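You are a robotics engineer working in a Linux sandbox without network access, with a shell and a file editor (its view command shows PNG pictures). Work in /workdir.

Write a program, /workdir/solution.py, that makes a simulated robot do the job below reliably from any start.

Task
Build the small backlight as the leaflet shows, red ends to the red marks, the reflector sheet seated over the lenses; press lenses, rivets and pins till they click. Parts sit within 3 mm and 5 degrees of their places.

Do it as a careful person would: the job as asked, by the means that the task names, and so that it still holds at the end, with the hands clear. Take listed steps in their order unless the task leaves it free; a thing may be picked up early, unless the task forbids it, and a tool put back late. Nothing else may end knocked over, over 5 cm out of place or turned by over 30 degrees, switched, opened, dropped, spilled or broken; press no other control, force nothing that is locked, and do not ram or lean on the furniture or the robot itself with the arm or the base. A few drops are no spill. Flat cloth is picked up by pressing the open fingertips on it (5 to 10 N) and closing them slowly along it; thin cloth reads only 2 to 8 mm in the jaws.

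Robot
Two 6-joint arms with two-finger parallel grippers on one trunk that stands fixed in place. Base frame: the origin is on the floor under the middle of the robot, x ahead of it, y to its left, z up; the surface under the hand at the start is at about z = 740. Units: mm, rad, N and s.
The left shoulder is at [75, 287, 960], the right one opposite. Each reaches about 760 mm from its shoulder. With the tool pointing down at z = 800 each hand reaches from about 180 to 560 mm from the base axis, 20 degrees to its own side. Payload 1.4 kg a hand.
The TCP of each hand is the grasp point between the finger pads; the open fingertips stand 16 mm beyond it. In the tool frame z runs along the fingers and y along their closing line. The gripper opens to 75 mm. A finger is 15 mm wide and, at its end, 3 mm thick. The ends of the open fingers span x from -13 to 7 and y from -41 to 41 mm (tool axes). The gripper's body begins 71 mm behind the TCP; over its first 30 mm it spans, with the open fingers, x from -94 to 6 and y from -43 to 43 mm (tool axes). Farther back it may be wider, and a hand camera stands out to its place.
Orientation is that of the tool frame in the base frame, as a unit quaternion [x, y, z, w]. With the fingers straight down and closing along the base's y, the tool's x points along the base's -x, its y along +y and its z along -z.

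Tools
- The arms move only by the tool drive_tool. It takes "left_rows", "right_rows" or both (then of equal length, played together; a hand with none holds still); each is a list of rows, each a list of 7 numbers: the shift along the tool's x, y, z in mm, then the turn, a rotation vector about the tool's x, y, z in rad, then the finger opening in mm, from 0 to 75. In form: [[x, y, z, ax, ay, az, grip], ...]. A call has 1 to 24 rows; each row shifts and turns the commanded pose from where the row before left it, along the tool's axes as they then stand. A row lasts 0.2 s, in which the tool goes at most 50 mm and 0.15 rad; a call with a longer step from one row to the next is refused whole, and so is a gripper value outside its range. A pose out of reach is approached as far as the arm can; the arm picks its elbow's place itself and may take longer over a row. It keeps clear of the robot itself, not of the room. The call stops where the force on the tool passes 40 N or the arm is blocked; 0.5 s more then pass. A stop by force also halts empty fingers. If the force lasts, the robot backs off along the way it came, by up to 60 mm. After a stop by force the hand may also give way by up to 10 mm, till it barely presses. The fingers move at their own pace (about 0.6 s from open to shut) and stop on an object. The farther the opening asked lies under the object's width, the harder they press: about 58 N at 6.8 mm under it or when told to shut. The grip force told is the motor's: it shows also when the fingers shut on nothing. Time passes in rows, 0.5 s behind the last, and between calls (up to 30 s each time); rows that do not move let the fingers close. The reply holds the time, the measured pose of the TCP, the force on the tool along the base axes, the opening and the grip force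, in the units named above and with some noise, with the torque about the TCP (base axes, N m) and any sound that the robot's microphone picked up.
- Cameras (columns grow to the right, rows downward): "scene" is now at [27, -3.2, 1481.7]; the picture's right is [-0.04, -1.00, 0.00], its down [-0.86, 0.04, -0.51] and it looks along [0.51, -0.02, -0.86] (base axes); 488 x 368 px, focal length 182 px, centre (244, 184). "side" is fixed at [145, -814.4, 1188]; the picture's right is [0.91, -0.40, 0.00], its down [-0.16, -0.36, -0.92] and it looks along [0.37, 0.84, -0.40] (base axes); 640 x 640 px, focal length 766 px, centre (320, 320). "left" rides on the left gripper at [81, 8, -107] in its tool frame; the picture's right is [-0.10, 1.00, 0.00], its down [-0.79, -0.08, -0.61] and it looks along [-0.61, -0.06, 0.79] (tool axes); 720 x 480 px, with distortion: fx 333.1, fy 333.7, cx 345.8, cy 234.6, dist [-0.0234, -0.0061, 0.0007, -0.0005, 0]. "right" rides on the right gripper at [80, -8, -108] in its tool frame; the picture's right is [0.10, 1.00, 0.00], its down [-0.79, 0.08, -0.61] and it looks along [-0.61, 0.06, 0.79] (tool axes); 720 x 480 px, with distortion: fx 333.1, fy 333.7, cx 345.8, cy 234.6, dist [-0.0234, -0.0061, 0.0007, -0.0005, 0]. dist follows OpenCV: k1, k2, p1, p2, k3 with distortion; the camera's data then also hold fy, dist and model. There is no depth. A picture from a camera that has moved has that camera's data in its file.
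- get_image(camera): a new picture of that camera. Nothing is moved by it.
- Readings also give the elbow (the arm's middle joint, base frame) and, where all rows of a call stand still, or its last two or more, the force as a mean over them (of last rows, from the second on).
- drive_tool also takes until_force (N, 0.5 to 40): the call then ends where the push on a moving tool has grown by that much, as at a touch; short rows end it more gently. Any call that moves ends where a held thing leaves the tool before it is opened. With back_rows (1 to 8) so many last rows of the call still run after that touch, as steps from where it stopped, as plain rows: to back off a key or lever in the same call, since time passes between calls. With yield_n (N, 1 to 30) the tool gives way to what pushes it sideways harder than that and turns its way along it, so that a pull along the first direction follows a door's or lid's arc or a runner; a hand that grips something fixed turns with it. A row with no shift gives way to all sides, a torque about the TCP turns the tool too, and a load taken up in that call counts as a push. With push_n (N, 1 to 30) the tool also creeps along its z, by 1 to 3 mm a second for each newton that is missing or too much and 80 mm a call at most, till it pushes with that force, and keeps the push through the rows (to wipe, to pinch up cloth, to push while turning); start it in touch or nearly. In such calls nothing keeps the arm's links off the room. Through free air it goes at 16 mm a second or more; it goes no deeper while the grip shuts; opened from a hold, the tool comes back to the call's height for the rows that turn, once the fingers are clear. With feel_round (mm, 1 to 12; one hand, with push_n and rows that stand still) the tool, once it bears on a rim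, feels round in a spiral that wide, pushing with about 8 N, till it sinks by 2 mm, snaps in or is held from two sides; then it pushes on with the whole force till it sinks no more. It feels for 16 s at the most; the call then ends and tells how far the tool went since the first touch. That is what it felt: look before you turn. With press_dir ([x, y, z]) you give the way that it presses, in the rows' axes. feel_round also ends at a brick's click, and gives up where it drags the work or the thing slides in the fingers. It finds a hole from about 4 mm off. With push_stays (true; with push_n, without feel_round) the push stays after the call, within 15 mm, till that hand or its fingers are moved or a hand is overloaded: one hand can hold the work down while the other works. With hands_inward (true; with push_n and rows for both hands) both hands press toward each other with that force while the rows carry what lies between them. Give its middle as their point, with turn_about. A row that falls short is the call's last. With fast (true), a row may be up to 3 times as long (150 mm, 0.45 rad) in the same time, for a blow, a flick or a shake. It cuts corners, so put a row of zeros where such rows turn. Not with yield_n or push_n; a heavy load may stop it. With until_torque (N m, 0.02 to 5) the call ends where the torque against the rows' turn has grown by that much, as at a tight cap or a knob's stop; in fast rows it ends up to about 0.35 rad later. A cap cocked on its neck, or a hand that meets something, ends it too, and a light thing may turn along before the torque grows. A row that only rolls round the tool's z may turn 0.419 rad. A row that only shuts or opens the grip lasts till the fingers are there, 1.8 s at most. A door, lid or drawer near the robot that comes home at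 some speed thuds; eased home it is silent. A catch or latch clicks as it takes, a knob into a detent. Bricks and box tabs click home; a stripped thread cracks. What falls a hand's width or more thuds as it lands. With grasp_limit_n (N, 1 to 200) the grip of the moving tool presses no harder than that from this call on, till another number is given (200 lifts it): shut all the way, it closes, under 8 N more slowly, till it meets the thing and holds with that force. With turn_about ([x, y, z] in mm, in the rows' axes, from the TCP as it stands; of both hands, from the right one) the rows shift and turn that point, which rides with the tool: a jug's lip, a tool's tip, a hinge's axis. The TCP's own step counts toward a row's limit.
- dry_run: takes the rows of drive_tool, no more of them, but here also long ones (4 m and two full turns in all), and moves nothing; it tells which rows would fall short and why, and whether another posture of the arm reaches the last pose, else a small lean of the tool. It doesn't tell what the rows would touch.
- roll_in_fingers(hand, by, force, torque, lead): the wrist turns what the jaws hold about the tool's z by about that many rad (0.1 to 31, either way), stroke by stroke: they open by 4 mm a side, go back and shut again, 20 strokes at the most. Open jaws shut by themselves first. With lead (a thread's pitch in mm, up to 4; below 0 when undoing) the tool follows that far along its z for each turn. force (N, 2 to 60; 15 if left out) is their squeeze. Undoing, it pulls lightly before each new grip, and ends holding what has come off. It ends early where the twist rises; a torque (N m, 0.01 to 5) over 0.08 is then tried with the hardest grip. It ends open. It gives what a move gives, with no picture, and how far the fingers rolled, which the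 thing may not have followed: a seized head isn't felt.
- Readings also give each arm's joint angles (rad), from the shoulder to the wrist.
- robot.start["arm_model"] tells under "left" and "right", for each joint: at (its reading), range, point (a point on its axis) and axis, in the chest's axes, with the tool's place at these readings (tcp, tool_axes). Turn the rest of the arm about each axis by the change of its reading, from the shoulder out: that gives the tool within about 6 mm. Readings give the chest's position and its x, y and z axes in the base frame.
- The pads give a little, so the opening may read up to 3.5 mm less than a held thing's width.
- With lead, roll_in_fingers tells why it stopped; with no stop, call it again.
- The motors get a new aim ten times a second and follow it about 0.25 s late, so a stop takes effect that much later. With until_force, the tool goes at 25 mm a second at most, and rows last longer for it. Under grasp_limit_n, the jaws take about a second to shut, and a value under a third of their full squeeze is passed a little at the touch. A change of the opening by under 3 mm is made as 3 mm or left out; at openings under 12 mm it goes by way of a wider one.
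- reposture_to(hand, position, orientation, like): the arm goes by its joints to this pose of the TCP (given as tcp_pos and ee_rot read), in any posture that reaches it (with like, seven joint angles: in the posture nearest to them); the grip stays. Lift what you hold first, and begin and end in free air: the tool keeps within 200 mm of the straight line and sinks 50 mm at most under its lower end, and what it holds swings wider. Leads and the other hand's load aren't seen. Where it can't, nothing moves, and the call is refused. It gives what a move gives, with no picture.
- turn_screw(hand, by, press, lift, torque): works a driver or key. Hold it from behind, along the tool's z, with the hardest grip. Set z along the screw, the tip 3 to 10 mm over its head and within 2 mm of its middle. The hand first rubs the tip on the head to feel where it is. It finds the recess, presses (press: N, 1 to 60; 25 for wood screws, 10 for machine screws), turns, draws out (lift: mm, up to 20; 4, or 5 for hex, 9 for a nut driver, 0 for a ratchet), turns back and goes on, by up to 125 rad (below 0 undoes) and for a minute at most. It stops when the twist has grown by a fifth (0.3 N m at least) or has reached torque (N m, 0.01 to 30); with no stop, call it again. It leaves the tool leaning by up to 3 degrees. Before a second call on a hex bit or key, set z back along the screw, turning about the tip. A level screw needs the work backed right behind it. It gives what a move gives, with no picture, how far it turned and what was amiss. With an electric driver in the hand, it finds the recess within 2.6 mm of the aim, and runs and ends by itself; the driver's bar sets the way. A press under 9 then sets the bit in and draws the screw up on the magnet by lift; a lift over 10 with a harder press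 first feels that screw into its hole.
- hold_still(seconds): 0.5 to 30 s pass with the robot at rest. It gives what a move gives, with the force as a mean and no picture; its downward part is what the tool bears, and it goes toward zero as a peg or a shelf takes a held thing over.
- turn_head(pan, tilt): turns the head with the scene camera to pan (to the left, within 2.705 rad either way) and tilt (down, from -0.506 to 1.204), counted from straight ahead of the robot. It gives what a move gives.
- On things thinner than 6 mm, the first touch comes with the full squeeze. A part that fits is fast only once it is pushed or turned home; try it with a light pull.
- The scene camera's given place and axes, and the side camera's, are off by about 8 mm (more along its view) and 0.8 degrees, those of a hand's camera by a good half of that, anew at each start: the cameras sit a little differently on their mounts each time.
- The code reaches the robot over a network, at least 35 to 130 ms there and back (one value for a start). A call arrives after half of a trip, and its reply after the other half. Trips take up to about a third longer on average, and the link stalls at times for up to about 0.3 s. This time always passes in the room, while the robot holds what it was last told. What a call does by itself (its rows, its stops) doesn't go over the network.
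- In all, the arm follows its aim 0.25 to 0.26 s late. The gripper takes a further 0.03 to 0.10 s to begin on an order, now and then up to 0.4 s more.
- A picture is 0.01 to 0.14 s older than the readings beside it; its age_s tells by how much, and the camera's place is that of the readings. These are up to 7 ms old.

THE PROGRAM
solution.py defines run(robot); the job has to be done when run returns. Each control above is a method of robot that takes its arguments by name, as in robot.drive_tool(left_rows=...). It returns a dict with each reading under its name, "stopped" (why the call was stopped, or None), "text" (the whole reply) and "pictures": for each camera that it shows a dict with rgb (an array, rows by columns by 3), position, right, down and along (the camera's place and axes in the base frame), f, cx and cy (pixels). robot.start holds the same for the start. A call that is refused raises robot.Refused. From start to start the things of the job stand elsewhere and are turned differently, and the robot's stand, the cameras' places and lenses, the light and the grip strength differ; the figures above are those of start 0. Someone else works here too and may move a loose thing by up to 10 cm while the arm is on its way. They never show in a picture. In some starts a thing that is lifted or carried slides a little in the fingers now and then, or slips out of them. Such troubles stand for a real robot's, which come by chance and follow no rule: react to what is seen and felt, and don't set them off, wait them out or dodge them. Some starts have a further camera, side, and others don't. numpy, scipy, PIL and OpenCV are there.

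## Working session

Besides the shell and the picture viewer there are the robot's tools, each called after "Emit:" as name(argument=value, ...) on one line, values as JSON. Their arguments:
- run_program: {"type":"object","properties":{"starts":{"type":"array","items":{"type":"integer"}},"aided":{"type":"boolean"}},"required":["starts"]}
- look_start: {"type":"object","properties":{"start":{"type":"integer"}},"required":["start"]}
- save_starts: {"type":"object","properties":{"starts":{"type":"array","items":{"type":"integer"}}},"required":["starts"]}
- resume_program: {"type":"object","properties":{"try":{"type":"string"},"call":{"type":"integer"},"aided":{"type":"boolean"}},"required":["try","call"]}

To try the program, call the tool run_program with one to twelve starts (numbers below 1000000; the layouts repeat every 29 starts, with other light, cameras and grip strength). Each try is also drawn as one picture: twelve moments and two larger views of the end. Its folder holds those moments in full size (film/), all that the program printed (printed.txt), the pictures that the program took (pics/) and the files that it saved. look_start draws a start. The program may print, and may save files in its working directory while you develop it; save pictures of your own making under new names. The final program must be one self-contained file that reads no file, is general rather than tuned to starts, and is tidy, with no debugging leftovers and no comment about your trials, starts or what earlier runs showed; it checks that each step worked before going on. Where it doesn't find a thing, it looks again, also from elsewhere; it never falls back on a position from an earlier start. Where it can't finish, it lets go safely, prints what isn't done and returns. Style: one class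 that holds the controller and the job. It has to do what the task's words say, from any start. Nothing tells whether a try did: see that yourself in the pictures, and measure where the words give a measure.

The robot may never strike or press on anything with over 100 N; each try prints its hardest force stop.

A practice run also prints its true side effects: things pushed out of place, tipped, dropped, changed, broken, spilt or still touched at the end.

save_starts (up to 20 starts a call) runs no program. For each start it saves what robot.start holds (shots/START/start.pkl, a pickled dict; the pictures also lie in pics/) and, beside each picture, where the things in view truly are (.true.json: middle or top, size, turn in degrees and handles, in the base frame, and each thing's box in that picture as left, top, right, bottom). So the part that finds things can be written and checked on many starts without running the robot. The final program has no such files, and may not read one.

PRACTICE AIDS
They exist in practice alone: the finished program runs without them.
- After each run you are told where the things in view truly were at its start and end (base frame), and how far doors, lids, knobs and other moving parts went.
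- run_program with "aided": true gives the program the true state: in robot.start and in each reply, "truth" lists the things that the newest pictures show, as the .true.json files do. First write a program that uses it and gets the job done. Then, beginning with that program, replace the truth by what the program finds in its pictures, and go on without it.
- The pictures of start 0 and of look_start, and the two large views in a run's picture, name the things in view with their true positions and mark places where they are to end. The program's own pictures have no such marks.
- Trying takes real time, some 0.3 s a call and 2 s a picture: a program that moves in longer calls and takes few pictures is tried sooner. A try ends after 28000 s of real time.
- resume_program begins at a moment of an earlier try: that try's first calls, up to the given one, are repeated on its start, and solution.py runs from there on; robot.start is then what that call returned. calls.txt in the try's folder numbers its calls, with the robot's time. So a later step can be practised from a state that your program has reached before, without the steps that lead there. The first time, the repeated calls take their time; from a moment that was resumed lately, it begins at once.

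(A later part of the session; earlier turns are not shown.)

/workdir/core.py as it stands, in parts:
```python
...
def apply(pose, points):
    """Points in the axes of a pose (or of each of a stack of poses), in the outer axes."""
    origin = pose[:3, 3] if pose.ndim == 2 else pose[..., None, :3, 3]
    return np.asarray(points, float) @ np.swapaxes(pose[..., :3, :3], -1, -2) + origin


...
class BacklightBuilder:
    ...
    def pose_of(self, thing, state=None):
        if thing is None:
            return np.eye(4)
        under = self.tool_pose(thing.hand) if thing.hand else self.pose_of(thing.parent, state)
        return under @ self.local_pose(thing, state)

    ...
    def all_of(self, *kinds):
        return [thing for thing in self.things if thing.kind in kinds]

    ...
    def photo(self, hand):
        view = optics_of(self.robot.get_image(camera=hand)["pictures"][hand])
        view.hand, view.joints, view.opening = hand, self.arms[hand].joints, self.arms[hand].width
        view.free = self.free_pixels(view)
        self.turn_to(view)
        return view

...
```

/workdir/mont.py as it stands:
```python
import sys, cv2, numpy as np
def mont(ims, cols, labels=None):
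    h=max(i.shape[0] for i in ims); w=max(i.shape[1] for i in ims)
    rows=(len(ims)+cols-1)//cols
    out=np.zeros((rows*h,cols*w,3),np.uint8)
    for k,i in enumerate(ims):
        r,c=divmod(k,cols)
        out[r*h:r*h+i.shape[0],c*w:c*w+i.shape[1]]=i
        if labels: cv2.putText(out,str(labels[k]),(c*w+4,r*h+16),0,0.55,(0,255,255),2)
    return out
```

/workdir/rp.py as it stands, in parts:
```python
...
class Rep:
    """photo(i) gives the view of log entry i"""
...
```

```bash
cd /workdir; grep -an "fit_one" runs/046_start315/dev.txt | head -3; awk '/fit_one/{f=1} f' runs/046_start315/dev.txt | tr -s ' ' | cut -c1-170 | head -120
```

```text
76:[75 226s] fit_one strip
106:[101 283s] fit_one strip
146:[160 422s] fit_one strip
[75 226s] fit_one strip
[75 226s] pick left strip#12[ 455.7 -122.6 762. ]y-0t0 cost2.6 lean35 -> (0.0, 34.0, 8.0)
[79 244s] look left ('strip', True) pin#29:68/0.16/d1.1 pin#29:59/0.37/d0.9 board#11:5/0.10/d2.0 strip#13:3/0.26/d0.0 lens#18:66/0.20/d0.2 lens#20:89/0.23/d0.0 lens#21:77
[80 247s] mv [ 443.7 -122.6 767.8] miss [-2.3 -0.4 -3.4] F [-0.54 0.59 0.94] w 29.4
[81 247s] look left ('strip', True) strip#13:3/0.26/d0.2 lens#20:68/0.46/d0.3 rivet#24:49/0.43/d0.1 rivet#27:70/0.48/d0.2 strip#12:3/0.37/d0.0
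[82 249s] mv [ 443.8 -122.6 765.3] miss [ 1. -0.6 -0.3] F [-2.56 4.3 -0.01] w 29.4
[83 250s] mv [ 443.8 -122.6 765.3] miss [ 0.4 -0. 0.1] F [-1.99 3.02 -0.01] w 29.4
[84 252s] mv [ 443.8 -122.6 763.1] miss [-0.9 0.9 -2.6] F [ 2.52 -4.28 -0.94] w 29.4
[85 253s] grip (0, 30) 17.0 [ 443.1 -122.9 762.5]
[86 255s] mv [ 443.1 -122.9 802.5] miss [-1.9 1.5 -3.8] F [ 1.67 -1.95 -1.58] w 17.0
[86 255s] deliver left strip#12[ 453.8 -121.4 798.2]y0t0 cost0.8 lean35 -> (0.0, 34.0, 8.0)
[89 263s] look left ('pan', True) pin#28:77/0.34/d1.3 pan#9:7/0.18/d0.4
[89 263s] load w 17.0 [0. 0. 0. 0. 0. 0.]
[90 265s] mv [498.4 153.9 763. ] miss [-1.6 1. 0.3] F [-0.26 -0.07 0.77] w 17.0
[91 265s] look left pan#9:4/0.22/d1.1 pin#28:66/0.30/d0.1
[91 265s] load w 17.0 [-1.21 -0.78 4.62 0.12 2.07 0.16] strip#12:3/0.29/d5.1
[91 265s] press_home left 
[92 267s] mv [499.4 157.6 764. ] miss [-0.2 0.3 0.5] F [-0.54 -0.2 1.04] w 17.0
[93 268s] mv [499.4 157.6 760. ] miss [ 0.5 0.1 -0.2] F [-0.13 -0.42 0.51] w 17.0
[94 270s] mv [499.4 157.6 755. ] miss [0. 0.5 1.1] F [ 1.7 -0.9 1.7] w 17.0
[95 271s] mv [499.4 157.6 750. ] miss [0.1 0.4 2.7] F [-3.2 -0.3 5.2] w 17.0
[95 271s] let_go left [ 0. 34. 8.] pan#9[463.2 144.6 740. ]y-96t0
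[96 272s] grip (23,) 23.1 [499.3 157.7 753.5]
[97 274s] mv [499.3 157.7 788.5] miss [-0.7 0.9 -2. ] F [ 0.57 -0.12 -1.24] w 23.1
[97 274s] check_seat strip#12[497. 141.3 748. ]y-96t0
[97 274s] inspect strip#12[497. 141.3 748. ]y-96t0
[99 278s] look left ('strip', True) pan#9:11/0.15/d0.7 strip#12:4/0.04/d11.1
[99 278s] EXC RuntimeError('the strip is not in its seat')
[99 278s] withdraw
[99 278s] take_stock
[101 283s] fit_one strip
[101 283s] pick left strip#12[507. 143.8 752. ]y-96t0 cost2.2 lean15 -> (0.0, 34.0, 8.0)
[103 294s] look left ('strip', True) pan#9:7/0.13/d0.7 pin#28:68/0.39/d0.2 strip#12:4/0.91/d0.0
[104 297s] mv [508.3 157.4 756.3] miss [ 0.7 1. -1.7] F [ 0. -0.22 1.09] w 30.0
[105 297s] look left ('strip', True) pan#9:6/0.25/d0.6 pin#28:80/0.41/d0.1 strip#12:4/0.69/d0.4
[106 298s] mv [507.9 157.5 751.8] miss [-0.1 0.4 1.4] F [ 0.66 -0.33 0.9 ] w 30.0
[107 300s] grip (0, 30) 2.1 [510.6 156.6 759.3]
[108 302s] grip (30,) 30.0 [511.6 156.3 760.5]
[108 302s] EXC RuntimeError('the strip did not come into the jaws')
[108 302s] withdraw
[109 304s] mv [511.2 156.3 795.5] miss [ 0.4 -1.8 -0.4] F [ 4.02 -0.4 -0.72] w 30.0
[109 304s] take_stock
[111 309s] find_large strip#12[506.7 144.1 752.3]y-95t0 rec
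[111 309s] inspect strip#12[883. -73. 740.]y176t0
[113 321s] look right ('strip', False) rivet#23:73/0.36/d0.2 pin#28:71/0.28/d0.3
[115 324s] look right ('strip', False) rivet#23:72/0.43/d3.0 pin#28:68/0.41/d0.4
[117 327s] look right ('strip', False) rivet#23:74/0.42/d0.7
[117 327s] inspect strip#12[383. 487. 749.1]y150t0
[121 337s] look left ('strip', False) sheet#10:21/0.08/d0.5
[123 341s] look left ('strip', False) sheet#10:27/0.11/d1.5
[125 346s] look left ('strip', False) sheet#10:24/0.08/d0.5
[128 351s] inspect strip#12[883. -73. 740.]y174t0
[130 358s] look right ('strip', False) rivet#23:73/0.34/d0.8 pin#28:72/0.34/d0.5
[132 362s] look right ('strip', False) rivet#23:70/0.38/d2.0 pin#28:69/0.32/d0.6
[134 364s] look right ('strip', False) rivet#23:73/0.40/d0.7
[134 364s] inspect strip#12[879. 403. 740.]y16t0
[138 376s] look left ('strip', False)
[140 378s] look left ('strip', False)
[142 380s] look left ('strip', False)
[145 387s] inspect strip#12[843. -69. 740.]y178t0
[147 394s] look right ('strip', False) rivet#23:75/0.37/d0.1
[149 399s] look right ('strip', False) rivet#23:71/0.36/d1.8 pin#28:65/0.35/d0.4
[151 402s] look right ('strip', False) rivet#23:72/0.37/d0.8 pin#28:68/0.33/d0.1
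[151 402s] inspect strip#12[383. 483. 751.1]y150t0
[154 410s] look left ('strip', False) sheet#10:21/0.08/d0.9
[156 413s] look left ('strip', False) sheet#10:27/0.12/d1.3
[158 418s] look left ('strip', False) pan#9:3/0.06/d0.4 sheet#10:24/0.09/d0.2
[158 418s] EXC RuntimeError('the strip is not to be found')
[158 418s] withdraw
[158 418s] take_stock
[160 422s] fit_one strip
[160 422s] pick left strip#13[ 455.7 -172.7 762. ]y-0t0 cost5.6 lean35 -> (0.0, 34.0, 8.0)
[163 434s] look left ('strip', True) board#11:4/0.07/d1.9 lens#16:75/0.25/d0.2 lens#17:90/0.28/d0.1 lens#18:89/0.18/d0.0 lens#19:77/0.22/d0.0 lens#20:67/0.26/d0.0 lens#21
[164 437s] mv [ 398.9 -172.6 767.8] miss [-0.5 -1.1 3.2] F [-0.9 1.48 1.29] w 30.0
[165 437s] look left ('strip', True) lens#14:76/0.36/d1.2 lens#16:80/0.29/d0.0 lens#17:71/0.27/d0.1 lens#18:68/0.23/d0.0 lens#19:62/0.18/d0.0 lens#20:65/0.29/d0.1 lens#21
[166 439s] mv [ 398.9 -172.6 765.3] miss [ 1.1 -0.5 0.8] F [-0.01 0.26 -0.19] w 30.0
[167 441s] mv [ 398.9 -172.6 765.3] miss [-0.9 2.2 -2.3] F [ 0.7 -1.62 -1.05] w 30.0
[168 442s] mv [ 398.9 -172.6 765.3] miss [ 0.9 -0.8 1.6] F [-2.8 5.85 0.64] w 30.0
[169 443s] mv [ 398.9 -172.6 765.3] miss [-0.4 1.7 -2. ] F [ 2.38 -4.92 -0.51] w 30.0
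[170 444s] mv [ 398.9 -172.6 765.3] miss [0.1 0.5 0.2] F [ 2.74 -5.05 -1.14] w 30.0
[171 446s] mv [ 398.9 -172.6 763.1] miss [-0.1 -0.5 1.4] F [ 0.17 -0.08 0.26] w 30.0
[172 447s] grip (0, 30) 16.8 [ 399. -173.7 765. ]
[173 449s] mv [ 399. -173.7 805. ] miss [0.5 0.5 0.4] F [-1.29 2.4 -1.14] w 16.8
[173 449s] deliver left strip#13[ 456.4 -173.2 802.2]y-0t0 cost2.9 lean35 -> (0.0, 34.0, 8.0)
[177 461s] look left ('pan', True) pin#28:70/0.30/d0.2 pan#9:5/0.15/d0.1
[177 461s] load w 16.8 [-0.04 -0.14 -1.37 -0.01 -0.2 -0.01] strip#13:2/0.18/d1.5
[178 464s] mv [502.6 197.2 764.4] miss [ 1.4 -0.5 4.6] F [-1.94 0.4 4.76] w 16.8
[179 464s] look left pan#9:4/0.14/d1.4 pin#28:79/0.29/d0.2
[179 464s] load w 16.8 [-0.01 -0.1 -1.77 -0. -0.3 -0. ] strip#13:2/0.06/d0.5
[179 464s] press_home left 
[180 465s] mv [502.6 197. 762.1] miss [ 2.7 -1.6 1.1] F [-0.68 0.67 4.05] w 16.8
[181 466s] mv [502.6 197. 762.1] miss [-0.2 0.6 -0.1] F [-1.92 0.17 0.91] w 16.8
[182 468s] mv [502.6 197. 758.1] miss [-1.5 0. -0.2] F [-2.38 0.27 1.05] w 16.8
[183 469s] mv [502.6 197. 758.1] miss [-1.2 0.4 0.1] F [-2.45 0.34 -0.22] w 16.8
[184 470s] mv [502.6 197. 758.1] miss [-0.5 0.5 -1. ] F [ 3.18 -0.16 -0.96] w 16.8
[185 471s] mv [502.6 197. 753.1] miss [0.1 0.4 1.2] F [2.1 0.6 0.2] w 16.8
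[186 472s] mv [502.6 197. 748.1] miss [ 0.1 -0.1 4. ] F [-0.4 1.1 6.2] w 16.8
[186 472s] let_go left [ 0. 34. 8.] pan#9[463.2 144.6 740. ]y-96t0
[187 474s] grip (23,) 22.9 [503.1 197.2 752.8]
[188 476s] mv [503. 197.3 787.8] miss [ 0.1 1.6 -1.1] F [ 0.18 -0.33 -1.34] w 22.9
[188 476s] check_seat strip#13[497. 141.3 748. ]y-96t0
[188 476s] inspect strip#13[497. 141.3 748. ]y-96t0
[190 480s] look left ('strip', True) pan#9:9/0.10/d1.0 strip#13:4/0.07/d0.6
[190 480s] fit_one strip
[190 480s] EXC RuntimeError('no hand can bring a strip to its place')
[190 480s] withdraw
[190 480s] take_stock
[192 486s] fit_one strip
[192 486s] EXC RuntimeError('no hand can bring a strip to its place')
[192 486s] withdraw
[192 486s] take_stock
[193 486s] fit_one strip
[193 486s] EXC RuntimeError('no hand can bring a strip to its place')
[193 486s] withdraw
[193 486s] take_stock
[194 486s] fit_one strip
[194 486s] EXC RuntimeError('no hand can bring a strip to its place')
[194 486s] withdraw
[194 486s] take_stock
[195 486s] fit_one strip
```

```bash
cd /workdir; cat sh.py; python3 sh.py 046_start315 89 91 99 105
```

```text
"""python3 sh.py run i j k ... [-c x0,y0,x1,y1] : montage of logged pictures with model overlay (state before the picture)"""
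import sys; from rp import *
a=sys.argv[1:]; crop=None; raw='-r' in a
if raw: a.remove('-r')
if '-c' in a: k=a.index('-c'); crop=list(map(int,a[k+1].split(','))); del a[k:k+2]
R=Rep(a[0]); ims=[]
for i in map(int,a[1:]):
    if R.L[i][1]['camera'] not in HANDS:
        ims.append(cv2.resize(list(dec(R.L[i][2])['pictures'].values())[0]['rgb'],(720,480),interpolation=cv2.INTER_CUBIC)); continue
    v=R.photo(i,True); b=R.b; im=v.rgb.astype('u1'); x0,y0,x1,y1=crop or (0,0,720,480); s=min(720/(x1-x0),480/(y1-y0))
    im=cv2.resize(im[y0:y1,x0:x1],None,fx=s,fy=s,interpolation=cv2.INTER_CUBIC)
    for t in b.things*(not raw):
        P=b.pose_of(t)
        if apply(inverse(v.camera),P[:3,3])[2]<20: continue
        pts=MARKS[t.kind][:,:3] if t.kind in MARKS else b.outline(v,t.kind,P)[0][::3]
        for p in b.project(v,apply(P,pts)): cv2.circle(im,tuple((((p-[x0,y0]+.5)*s-.5)*16).astype(int)),20 if t.kind in MARKS else 10,(255,0,0) if t.kind!='strip' else (0,0,255),-1,cv2.LINE_AA,4)
    cv2.putText(im,str(i),(5,20),0,.7,(255,255,0),2); ims.append(im)
while len(ims)%2 and len(ims)>1: ims.append(ims[0]*0)
save('m',np.vstack([np.hstack(ims[k:k+2]) for k in range(0,len(ims),2)]))
```

View /workdir/tmp/m.png

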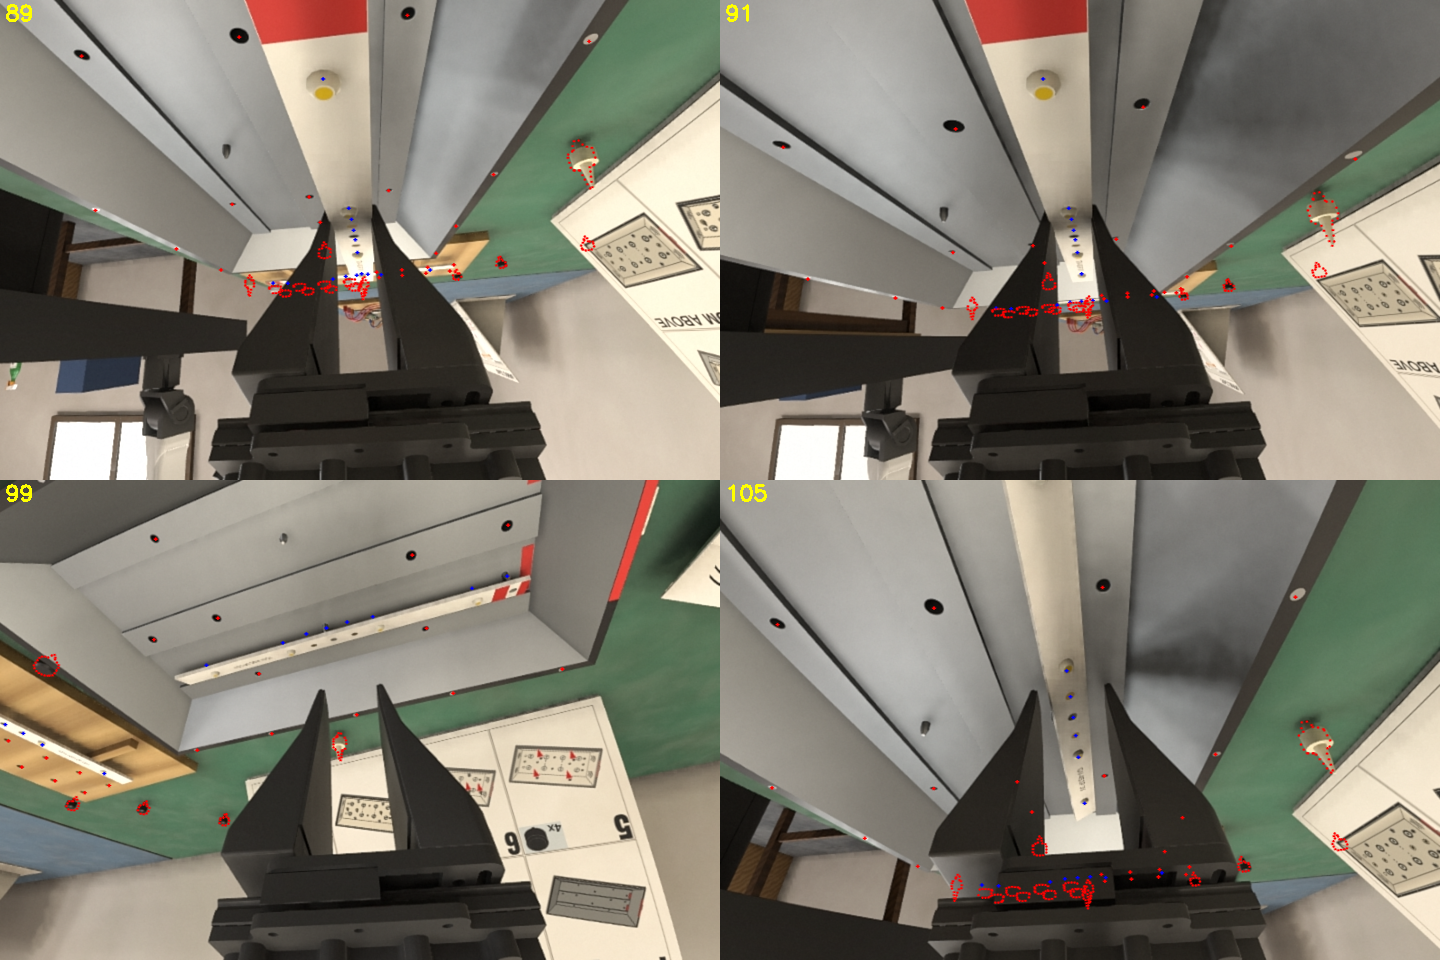

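```bash
cd /workdir; cat src/20_filter.py src/30_vision.py
```

```text
    # ---------------------------------------------------------------- filter

    def add_states(self, spread):
        index = np.arange(len(spread)) + len(self.state)
        self.state = np.pad(self.state, (0, len(spread)))
        self.covariance = np.pad(self.covariance, (0, len(spread)))
        self.covariance[index, index] = np.square(spread)
        return index

    def anchor(self, hand):
        """Starts an arm's errors off: they nearly cancel at the table in front of its shoulder."""
        index, place = self.arms[hand].index, SHOULDER[hand] + [240, 0, -180]
        joints = self.backward(hand, shift(*place) @ pointing_down(0))
        tcp, jacobian = slopes(lambda errors: self.tool_pose(hand, joints, errors)[:3, 3], ARM_USUAL)
        cross = ARM_SPREAD[:, None] ** 2 * jacobian.T
        gain = cross @ inverse(jacobian @ cross + 2.5 ** 2 * np.eye(3))
        self.state[index] = ARM_USUAL + gain @ (place - tcp)
        self.covariance[np.ix_(index, index)] -= gain @ cross.T

    def add_thing(self, kind, pose, spread, parent=None):
        thing = Record(kind=kind, index=self.add_states(ANY_WAY).tolist(), seat=None,
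                       examined=False, badly_held=False, seen=False)
        self.put(thing, pose, spread, parent)
        self.things.append(thing)
        return thing

    def forget(self, thing):
        self.things = [other for other in self.things if other is not thing]

    def put(self, thing, pose, spread, parent=None, hand=None):
        """Notes that a thing has about this pose, in the axes of what it rests on or of the hand that holds it.

        Its states are how far it is shifted and turned from there.
        """
        thing.parent, thing.hand, thing.rest = parent, hand, pose
        self.state[thing.index] = 0
        self.covariance[thing.index, :] = self.covariance[:, thing.index] = 0
        self.loosen(thing, spread)

    def loosen(self, thing, spread):
        """Makes a thing's pose less sure; turns count by how far they take its ends."""
        lever = 150 if thing.kind in MARKS else 20
        self.covariance[thing.index, thing.index] += np.r_[spread[:3], np.minimum(spread[3:] / lever, 0.25)] ** 2

    def local_pose(self, thing, state=None):
        offsets = (self.state if state is None else state)[thing.index]
        pivot = FINGERTIPS if thing.hand else thing.rest[:3, 3]
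        return shift(*pivot + offsets[:3]) @ turn(*offsets[3:]) @ shift(*-pivot) @ thing.rest

    def pose_of(self, thing, state=None):
        if thing is None:
            return np.eye(4)
        under = self.tool_pose(thing.hand) if thing.hand else self.pose_of(thing.parent, state)
        return under @ self.local_pose(thing, state)

    def chain(self, thing):
        """A thing and all that it rests on."""
        return [] if thing is None else [thing, *self.chain(thing.parent)]

    def all_of(self, *kinds):
        return [thing for thing in self.things if thing.kind in kinds]

    def turn_to(self, view):
        """Readies the filter for a picture: the joints come to rest elsewhere in their play after each move."""
        arm = self.arms[view.hand]
        moved = np.abs(view.joints - arm.seen_at).max()
        keep = 0.95 if moved < 4e-4 else 0.6 * np.exp(-moved / 0.1)
        index = arm.index[PLAY]
        self.state[index] *= keep
        self.covariance[index, :] *= keep
        self.covariance[:, index] *= keep
        self.covariance[index, index] += (1 - keep ** 2) * ARM_SPREAD[PLAY] ** 2
        self.covariance[arm.index, arm.index] += (0.004 * ARM_SPREAD) ** 2
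        arm.seen_at = view.joints
        self.place_camera(view)

    def expectation(self, view, thing, points, at=None):
        """Pixels at which points of a thing should show, their Jacobian, and the states that it is over."""
        arm = self.arms[view.hand]
        index = np.concatenate([link.index for link in self.chain(thing) + [arm] * (not thing.hand)])
        state = (self.state if at is None else at).copy()

        def pixels(values):
            state[index] = values
            if thing.hand:
                in_tool = self.local_pose(thing, state)
            else:
                in_tool = inverse(self.tool_pose(view.hand, view.joints, state[arm.index])) @ self.pose_of(thing, state)
            return self.project(view, apply(in_tool, points), arm.mount).ravel()

        return *slopes(pixels, state[index]), index

    def forecast(self, view, thing, points):
        """Pixels at which points of a thing should show, and their covariance."""
        expected, jacobian, index = self.expectation(view, thing, points)
        return expected, jacobian @ self.covariance[np.ix_(index, index)] @ jacobian.T

    def absorb(self, view, thing, points, pixels, noise, normals=None):
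        """Iterated Kalman update with points of a thing that were seen at these pixels.

        Points of an outline count only along its normals, and its size tells nothing.
        """
        axes = np.tile(np.eye(2), (len(points), 1, 1)) if normals is None else normals[:, None]
        shared = 0 if normals is None else 3.0 ** 2
        state, weights, measure = self.state, np.ones(len(points)), block_diag(*axes)
        for _ in range(3):
            expected, jacobian, index = self.expectation(view, thing, points, state)
            jacobian = measure @ jacobian
            gap = measure @ (np.ravel(pixels) - expected) + jacobian @ (state - self.state)[index]
            cross = self.covariance[:, index] @ jacobian.T
            scatter = np.diag(np.repeat(noise ** 2 / weights, axes.shape[1])) + shared
            gain = cross @ inverse(jacobian @ cross[index] + scatter)
            state = self.state + gain @ gap
            left = length((gap - jacobian @ (state - self.state)[index]).reshape(len(points), -1))
            weights = 1 / (1 + (left / (2 * noise)) ** 2)
        self.state = state
        self.covariance = self.covariance - gain @ cross.T
        self.covariance = (self.covariance + self.covariance.T) / 2
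        self.place_camera(view)
        return left

    def place_camera(self, view):
        view.camera = self.tool_pose(view.hand, view.joints) @ self.arms[view.hand].mount

    @staticmethod
    def associate(expected, covariance, candidates):
        """Picks for as many marks as possible a candidate pixel, so that all agree with each other."""
        best, best_score = {}, 0.0
        for first, options in enumerate(candidates):
            for pixel in options:
                mean, spread, chosen, score = expected.copy(), covariance.copy(), {}, 0.0
                offers = [(first, pixel)]
                while offers:
                    costs = []
                    for mark, offer in offers:
                        rows = slice(2 * mark, 2 * mark + 2)
                        gap = offer - mean[rows]
                        costs.append(gap @ np.linalg.solve(spread[rows, rows], gap))
                    if min(costs) > 14:
                        break
                    mark, offer = offers[int(np.argmin(costs))]
                    rows = slice(2 * mark, 2 * mark + 2)
                    gain = spread[:, rows] @ np.linalg.inv(spread[rows, rows])
                    mean = mean + gain @ (offer - mean[rows])
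                    spread = spread - gain @ spread[rows, :]
                    if not chosen:
                        offers = [(m, o) for m, some in enumerate(candidates) for o in some]
                        costs = [min(costs)] * len(offers)
                    chosen[mark] = offer
                    score += 1 - min(costs) / 20
                    offers = [o for o, cost in zip(offers, costs) if o[0] != mark and cost < 40]
                if score > best_score:
                    best, best_score = chosen, score
            if len(best) >= max(4, 0.8 * sum(len(some) > 0 for some in candidates)) and first > 3:
                break
        return best

    # ---------------------------------------------------------------- vision

    def photo(self, hand):
        view = optics_of(self.robot.get_image(camera=hand)["pictures"][hand])
        view.hand, view.joints, view.opening = hand, self.arms[hand].joints, self.arms[hand].width
        view.free = self.free_pixels(view)
        self.turn_to(view)
        return view

    @staticmethod
    def project(view, points, camera=None):
        local = apply(inverse(view.camera if camera is None else camera), points)
        flat = local[..., :2] / np.maximum(local[..., 2:], 1e-3)
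        x, y = flat[..., 0], flat[..., 1]
        square = np.minimum(x * x + y * y, 2.5)
        k1, k2, p1, p2, k3 = view.distortion
        radial = 1 + square * (k1 + square * (k2 + square * k3))
        near = square < 2.5
        bent = np.stack([x * radial + near * (2 * p1 * x * y + p2 * (square + 2 * x * x)),
                         y * radial + near * (2 * p2 * x * y + p1 * (square + 2 * y * y))], -1)
        return np.clip(bent * view.focal + view.centre, -5000, 5000)

    @staticmethod
    def point_at(view, pixels, height):
        """Where the rays of these pixels meet a level plane."""
        flat = ((np.asarray(pixels, float) - view.centre) / view.focal).reshape(-1, 1, 2)
        flat = cv2.undistortPoints(flat, np.eye(3), view.distortion)[:, 0]
        rays = np.c_[flat, np.ones(len(flat))] @ view.camera[:3, :3].T
        origin = view.camera[:3, 3]
        return origin + rays * ((height - origin[2]) / np.minimum(rays[:, 2], -1e-3))[:, None]

    @staticmethod
    def sample(image, pixels):
        pixels = np.asarray(pixels, np.float32)
        grid = pixels if pixels.ndim == 3 else pixels[None]
        values = cv2.remap(image, grid[..., 0], grid[..., 1], cv2.INTER_LINEAR)
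        return values if pixels.ndim == 3 else values[0]

    def free_pixels(self, view):
        """1 where the picture isn't covered by the gripper, else 0."""
        mount = self.arms[view.hand].mount
        hulls = [(hull + [0, view.opening / 2, 0]) * [1, side, 1] for hull in FINGER_HULLS for side in (1, -1)]
        hulls.append(np.array(list(itertools.product((6, -60), (-50, 0, 50), (-57, -100)))))
        free = np.ones(view.rgb.shape[:2], np.uint8)
        for hull in hulls:
            cv2.fillConvexPoly(free, cv2.convexHull(self.project(view, hull, mount).round().astype(np.int32)), 0)
        return cv2.erode(free, np.ones((3, 3))).astype(np.float32)

    def steps_across(self, image, pixels, normals, reach):
        """Offsets along each normal, and how fast the image's value grows there."""
        offsets = np.arange(-reach - 2, reach + 2.1, 0.5)
        line = pixels[:, None] + offsets[:, None] * normals[:, None]
        along = normals[:, None, ::-1] * [0.7, -0.7]
        profile = sum(self.sample(image, line + side * along) for side in (-1, 0, 1)) / 3
        return offsets[3:-3], 2 * ndimage.gaussian_filter1d(profile, 1.6, axis=1, order=1)[:, 3:-3]

    @staticmethod
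    def nearest_peaks(offsets, values):
        """For each row, the offset and height of its strongest peak, near ones preferred."""
        before, here, after = values[:, :-2], values[:, 1:-1], values[:, 2:]
        merit = here * np.exp(-0.5 * (offsets[1:-1] / offsets[-1]) ** 2) * (here > before) * (here >= after)
        at = np.arange(len(values)), merit.argmax(1)
        bend = np.minimum(before[at] - 2 * here[at] + after[at], -1e-6)
        fine = np.clip(0.25 * (before[at] - after[at]) / bend, -0.25, 0.25)
        return offsets[1:-1][at[1]] + fine, np.where(merit[at] > 0, here[at], 0)

    def finger_outline(self, view, mount):
        points, ahead = [], []
        for side in (1, -1):
            corners = (FINGER + [0, view.opening / 2, 0]) * [1, side, 1]
            for a, b, start, end, count in FINGER_EDGES[:5 if view.opening > 40 else 3]:
                edge = corners[b] - corners[a]
                points.append(corners[a] + np.linspace(start, end, count)[:, None] * edge)
                ahead.append(points[-1] + 0.01 * side * edge)
        pixels = self.project(view, np.vstack(points), mount)
        along = self.project(view, np.vstack(ahead), mount) - pixels
        return pixels, along[:, ::-1] * [1, -1] / length(along)[:, None]

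    def calibrate_mount(self, views):
        """Finds how the camera sits on the hand from the fingers' outline; tells whether it fits."""
        arm = self.arms[views[0].hand]
        shades = [np.log(view.rgb[..., 1] + 10) for view in views]
        gradients = [np.dstack([ndimage.gaussian_filter(shade, 3, order=order) for order in ((0, 1), (1, 0))])
                     for shade in shades]

        def mount(values):
            return arm.mount @ shift(*values[:3]) @ turn(*values[3:6])

        grid = np.array(list(itertools.product(np.arange(-20, 20.1, 1), repeat=2)))
        trials = []
        for depth in np.arange(-24, 24.1, 2):
            merit = 0
            for view, gradient in zip(views, gradients):
                at = np.array([0, 0, depth, 0, 0, 0])
                normals = self.finger_outline(view, mount(at))[1]
                pixels, jacobian = slopes(lambda v: self.finger_outline(view, mount(v))[0].ravel(), at)
                moved = (pixels + grid @ jacobian[:, :2].T).reshape(len(grid), -1, 2)
                merit = merit + np.tanh(12 * (self.sample(gradient, moved) * normals).sum(-1)).sum(1)
            trials.append((merit.max(), *grid[merit.argmax()], depth))
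        values = np.r_[max(trials)[1:], 0, 0, 0, 0]
        prior = 0.3 / np.array([10, 10, 10, 0.4 * DEG, 0.4 * DEG, 0.4 * DEG, 0.3])
        for reach in (5, 4, 3, 2, 2, 2):
            rows, gaps = [], []
            for view in views:
                pixels, normals = self.finger_outline(view, mount(values))
                found, strength = self.nearest_peaks(*self.steps_across(view.rgb[..., 1], pixels, normals, reach))
                jacobian = slopes(lambda v: (self.finger_outline(view, mount(v))[0] * normals).sum(1) + v[6], values)[1]
                rows.append(jacobian[strength > 5])
                gaps.append(found[strength > 5] - values[6])
            rows, gaps = np.vstack(rows), np.concatenate(gaps)
            weighted = rows.T / (1 + (gaps / (0.08 * reach ** 2)) ** 2)
            values = values + np.linalg.solve(weighted @ rows + np.diag(prior ** 2),
                                              weighted @ gaps - prior ** 2 * values)
        if np.sum(np.abs(gaps) < 0.6) < 25 * len(views):
            return False
        arm.mount = mount(values)
        for view in views:
            view.free = self.free_pixels(view)
        return True

    def find_discs(self, view, pose, mark, reach):
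        """Pixels of the discs that look like this mark within `reach` of its place."""
        x, y, z, radius, look = mark
        middle = apply(pose, [x, y, z])
        sight = view.camera[:3, 3] - middle
        grain = length(sight) / view.focal[0]
        facing = sight @ pose[:3, 2] / length(sight)
        if facing < 0.3 or radius * facing < 1.1 * grain:
            return []
        step = radius / 6
        rim = radius + {DARK: max(1.4, 0.35 * radius), BRIGHT: 1.2, YELLOW: 2.0}[look]
        half = int(np.ceil(rim / step))
        span = np.arange(-half - int(reach / step) - 2, half + int(reach / step) + 3) * step
        plane = np.stack(np.broadcast_arrays(x + span[None], y + span[:, None], z), -1)
        pixels = self.project(view, apply(pose, plane))
        colour = self.sample(view.rgb, pixels)
        shade = colour.mean(2)
        patch = {DARK: -shade, BRIGHT: shade, YELLOW: colour[..., :2].mean(2) - colour[..., 2]}[look]
        distance = np.hypot(*np.mgrid[-half:half + 1, -half:half + 1]) * step
        window = (distance <= rim).astype(np.float32) / np.sum(distance <= rim)
        disc = 0.5 - 0.5 * np.tanh((distance - radius) / (1.1 * grain))
        disc = (disc - np.sum(disc * window)).astype(np.float32)
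        power = np.sum(disc * disc * window)

        def mean(image, kernel=window):
            return cv2.matchTemplate(image, kernel.astype(np.float32), cv2.TM_CCORR)

        contrast = mean(patch, disc * window) / power
        match = contrast * np.sqrt(power / np.maximum(mean(patch * patch) - mean(patch) ** 2, 1))
        good = ((match > 0.72) & (contrast > 0.16 * mean(shade)) & (match == ndimage.maximum_filter(match, 5))
                & (mean(self.sample(view.free, pixels)) > 0.98))
        found = []
        for row, column in sorted(np.argwhere(good[1:-1, 1:-1]) + 1, key=lambda at: -match[tuple(at)])[:6]:
            lines = match[row, column - 1:column + 2], match[row - 1:row + 2, column]
            fine = [0.5 * (a - c) / min(a - 2 * b + c, -1e-9) for a, b, c in lines]
            found.append(self.project(view, apply(pose, plane[row + half, column + half] + np.r_[fine, 0] * step)))
        return found

    def match_marks(self, view, pose, marks, expected, covariance):
        """The marks that are seen, as {number: pixel}, given where they are expected and how surely."""
        spread = np.sqrt(np.diag(covariance).reshape(-1, 2).max(1))
        grain = length(apply(pose, marks[:, :3]) - view.camera[:3, 3]) / view.focal[0]
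        size = np.array(view.free.shape[::-1])
        inside = np.all(np.abs(expected.reshape(-1, 2) - size / 2) < size / 2 + np.minimum(spread, 40)[:, None], 1)
        candidates = [self.find_discs(view, pose, mark, np.clip(4 * s * g, 2.5, 60)) if seen else []
                      for mark, s, g, seen in zip(marks, spread, grain, inside)]
        noise = np.repeat(0.5 + 0.03 * np.minimum(spread, 60), 2)
        return self.associate(expected, covariance + np.diag(noise ** 2), candidates)

    def track_marks(self, view, thing, least):
        """Looks for a large thing's marks and learns from them; tells whether enough were there."""
        marks = self.open_marks(thing)
        if len(marks) < least:
            return False
        seen = self.match_marks(view, self.pose_of(thing), marks, *self.forecast(view, thing, marks[:, :3]))
        if len(seen) < least or (thing.kind == "sheet" and thing.seat and not self.shows_sheet(view, thing)):
            return False
        marks = marks[list(seen)]
        self.absorb(view, thing, marks[:, :3], list(seen.values()), np.where(marks[:, 4] == DARK, 0.25, 0.5))
        return True

    def open_marks(self, thing):
        marks = MARKS[thing.kind]
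        if thing.kind == "strip" and thing.seat is not None:
            marks = marks[marks[:, 4] == YELLOW]
        for part in self.all_of(*PROFILES):
            if part.parent is thing:
                marks = marks[length(marks[:, :2] - part.rest[:2, 3]) > 8]
        return marks
```

```bash
cd /workdir; cat rp.py; cat > tmp/a50.py <<'E'
import sys; from rp import *
R=Rep(sys.argv[1])
for i in map(int,sys.argv[2:]):
    o=R.L[i][2]
    print(i,R.L[i][0],[(t['name'][:22],t.get('middle'),t.get('turn_deg',t.get('turn'))) for t in (o.get('truth') or []) if 'strip' in t['name'] or 'pan' in t['name']])
print((R.L[int(sys.argv[2])][2].get('truth') or [None])[0])
E
PYTHONPATH=.:$PYTHONPATH python3 tmp/a50.py 046_start315 81 89 91 99 105 2>&1 | cut -c1-600
```

```text
"""offline replay helpers"""
import zlib, pickle, numpy as np, cv2, importlib, subprocess, sys, glob
subprocess.run('cat /workdir/src/*.py > /workdir/core.py',shell=True)
from core import *
from mont import mont
exec(open('/workdir/devlib.py').read())
np.set_printoptions(precision=2,suppress=True,linewidth=200)
def save(name,im): cv2.imwrite('/workdir/tmp/'+name+'.png',np.clip(im,0,255).astype('u1')[...,::-1] if im.ndim==3 else np.clip(im,0,255).astype('u1'))
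def dec(o):
    o=dict(o); o['pictures']={c:{**p,'rgb':cv2.imdecode(p['rgb'],1) if p['rgb'].ndim<3 else p['rgb']} for c,p in o.get('pictures',{}).items()}; return o
class Rep:
    """photo(i) gives the view of log entry i"""
    def __init__(s,run):
        s.L=load_log(glob.glob(f'/workdir/runs/{run}')[0].split('/')[-1]); s.start=s.L[0][2]
        if len(s.start.get('pictures',{}))<3: s.start=pickle.load(open('/workdir/shots/0/start.pkl','rb'))
        s.b=BacklightBuilder(s)
        s.pics=[i for i,e in enumerate(s.L) if e[0]=='get_image' and e[1]['camera'] in HANDS]
    def get_image(s,camera): return dec(s.L[s.i][2])
    def rd(s,i):
        while 'left_tcp_pos' not in s.L[i][2]: i-=1
        return s.L[i][2]
    def photo(s,i,state=False):
        s.i=i
        if state: s.b.__dict__.update(pickle.loads(zlib.decompress(s.L[i][3]) if s.L[i][3][0]==120 else s.L[i][3])); s.b.covariance=s.b.covariance.astype(float); upgrade(s.b)
        s.b.read(s.rd(i)); v=s.b.photo(s.L[i][1]['camera']); v.i=i; return v
def truth_of(R):
    T={}
    for e in R.L:
        for t in e[2].get('truth') or []:
            k=(*t['centre'],t['yaw'])
            if k not in T.setdefault(t['name'].split()[-1],[]): T[t['name'].split()[-1]].append(k)
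    return T
def tru(R,i,k):
    return [(t["centre"],t["yaw"],t["tilt"],t["foot_top_z"]) for t in R.L[i][2].get("truth",[]) if k in t["name"]]
def seed(R,spread=15):
    b=R.b; T=truth_of(R); o=Record()
    x,y,z,a=T['pan'][0]; o.pan=b.add_thing('pan',shift(x,y,TABLE)@turn(z=a*DEG),spread*ON_THE_LEVEL)
    x,y,z,a=T['sheet'][0]; o.sheet=b.add_thing('sheet',shift(x,y,TABLE)@turn(z=a*DEG),spread*ON_THE_LEVEL)
    x,y,z,a=max(T['strip'],key=lambda t:t[1]); o.board=b.add_thing('board',shift(x,y,TABLE)@turn(z=a*DEG)@shift(y=-82),spread*ON_THE_LEVEL)
    o.strips=[b.add_thing('strip',shift(*p),ON_THE_LEVEL,o.board) for p in STRIP_RESTS]
    return o,T
def commands(R):
    b=R.b; c={}; out=[]; b.read(R.start)
    for h in HANDS: c[h]=b.forward(h,b.arms[h].joints)
    q0={h:b.arms[h].joints for h in HANDS}
    for i,e in enumerate(R.L):
        if e[0]!='drive_tool': continue
        b.read(e[2])
        for h in HANDS:
            if h+'_rows' not in e[1]: continue
            c0=b.backward(h,c[h])
            for r in e[1][h+'_rows']: c[h]=c[h]@shift(*r[:3])@turn(*r[3:6])
            q=b.arms[h].joints; out.append(Record(i=i,h=h,q=q,q0=q0[h],c=b.backward(h,c[h]),c0=c0,n=len(e[1][h+'_rows']),rd=e[2])); q0[h]=q
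            if e[2]['stopped']: c[h]=b.forward(h,q)
    return out
def spy_absorb(b):
    rec=[]
    def absorb(view,thing,points,pixels,*a):
        l=BacklightBuilder.absorb(b,view,thing,points,pixels,*a); rec.append((thing,np.array(points),np.array(pixels),l)); return l
    b.absorb=absorb; return rec
def overlay(b,v,rec):
    im=v.rgb.astype('u1').copy()
    for t in b.things:
        if t.kind in MARKS:
            P=b.pose_of(t)
            for p in b.project(v,apply(P,MARKS[t.kind][:,:3])): cv2.circle(im,tuple((p*16).astype(int)),16,(255,0,0),-1,cv2.LINE_AA,4)
    for t,pts,px,l in rec:
        for p,e in zip(px,l): cv2.circle(im,tuple(p.round().astype(int)),9,(0,255,255)); cv2.putText(im,f'{e:.1f}',tuple(p.astype(int)+9),0,.4,(0,255,255))
    return im
81 get_image [('small backlight pan', None, None), ('short backlight strip', None, None), ('short backlight strip', None, None)]
89 get_image [('small backlight pan', None, None), ('short backlight strip', None, None), ('short backlight strip', None, None)]
91 get_image [('small backlight pan', None, None), ('short backlight strip', None, None), ('short backlight strip', None, None)]
99 get_image [('small backlight pan', None, None), ('short backlight strip', None, None), ('short backlight strip', None, None)]
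105 get_image [('small backlight pan', None, None), ('short backlight strip', None, None), ('short backlight strip', None, None)]
{'name': 'small backlight pan', 'centre': [463.0, 146.0, 759.0], 'size': [371.0, 218.0, 39.0], 'yaw': -96.0, 'tilt': 0, 'foot_top_z': [740.0, 779.0]}
```

```bash
cd /workdir; cat > tmp/a50.py <<'E'
import sys; from rp import *
R=Rep(sys.argv[1])
for i in map(int,sys.argv[2:]):
    v=R.photo(i,True); b=R.b
    print(i,tru(R,i,'strip'))
    for s in b.all_of('strip'):
        P=b.pose_of(s); print('   est',apply(P,[0,0,2.65]),'pitch',np.degrees(np.arcsin(P[2,0])).round(1), s.hand)
E
PYTHONPATH=.:$PYTHONPATH python3 tmp/a50.py 046_start315 89 91 99 105 2>&1 | cut -c1-300; python3 sh.py 046_start315 89 91 -c 270,180,420,290
```

```text
89 [([496.0, 141.0, 806.0], -95.0, 0, [802.0, 810.0]), ([455.0, -173.0, 765.0], 0.0, 0, [762.0, 767.0])]
   est [496.57 142.06 802.93] pitch -0.3 left
   est [ 455.77 -172.66  764.65] pitch 0.0 None
91 [([496.0, 141.0, 769.0], -96.0, 0, [766.0, 772.0]), ([455.0, -173.0, 765.0], 0.0, 0, [762.0, 767.0])]
   est [495.67 142.7  765.28] pitch -0.2 left
   est [ 455.73 -172.68  764.65] pitch 0.0 None
99 [([506.0, 143.0, 755.0], -96.0, 27, [748.0, 761.0]), ([455.0, -173.0, 765.0], 0.0, 0, [762.0, 767.0])]
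   est [497.05 141.27 750.65] pitch 0.0 None
   est [ 455.7  -172.69  764.65] pitch 0.0 None
105 [([506.0, 143.0, 755.0], -96.0, 27, [748.0, 761.0]), ([455.0, -173.0, 765.0], 0.0, 0, [762.0, 767.0])]
   est [507.02 143.91 754.71] pitch -0.1 None
   est [ 455.7  -172.69  764.65] pitch 0.0 None
```

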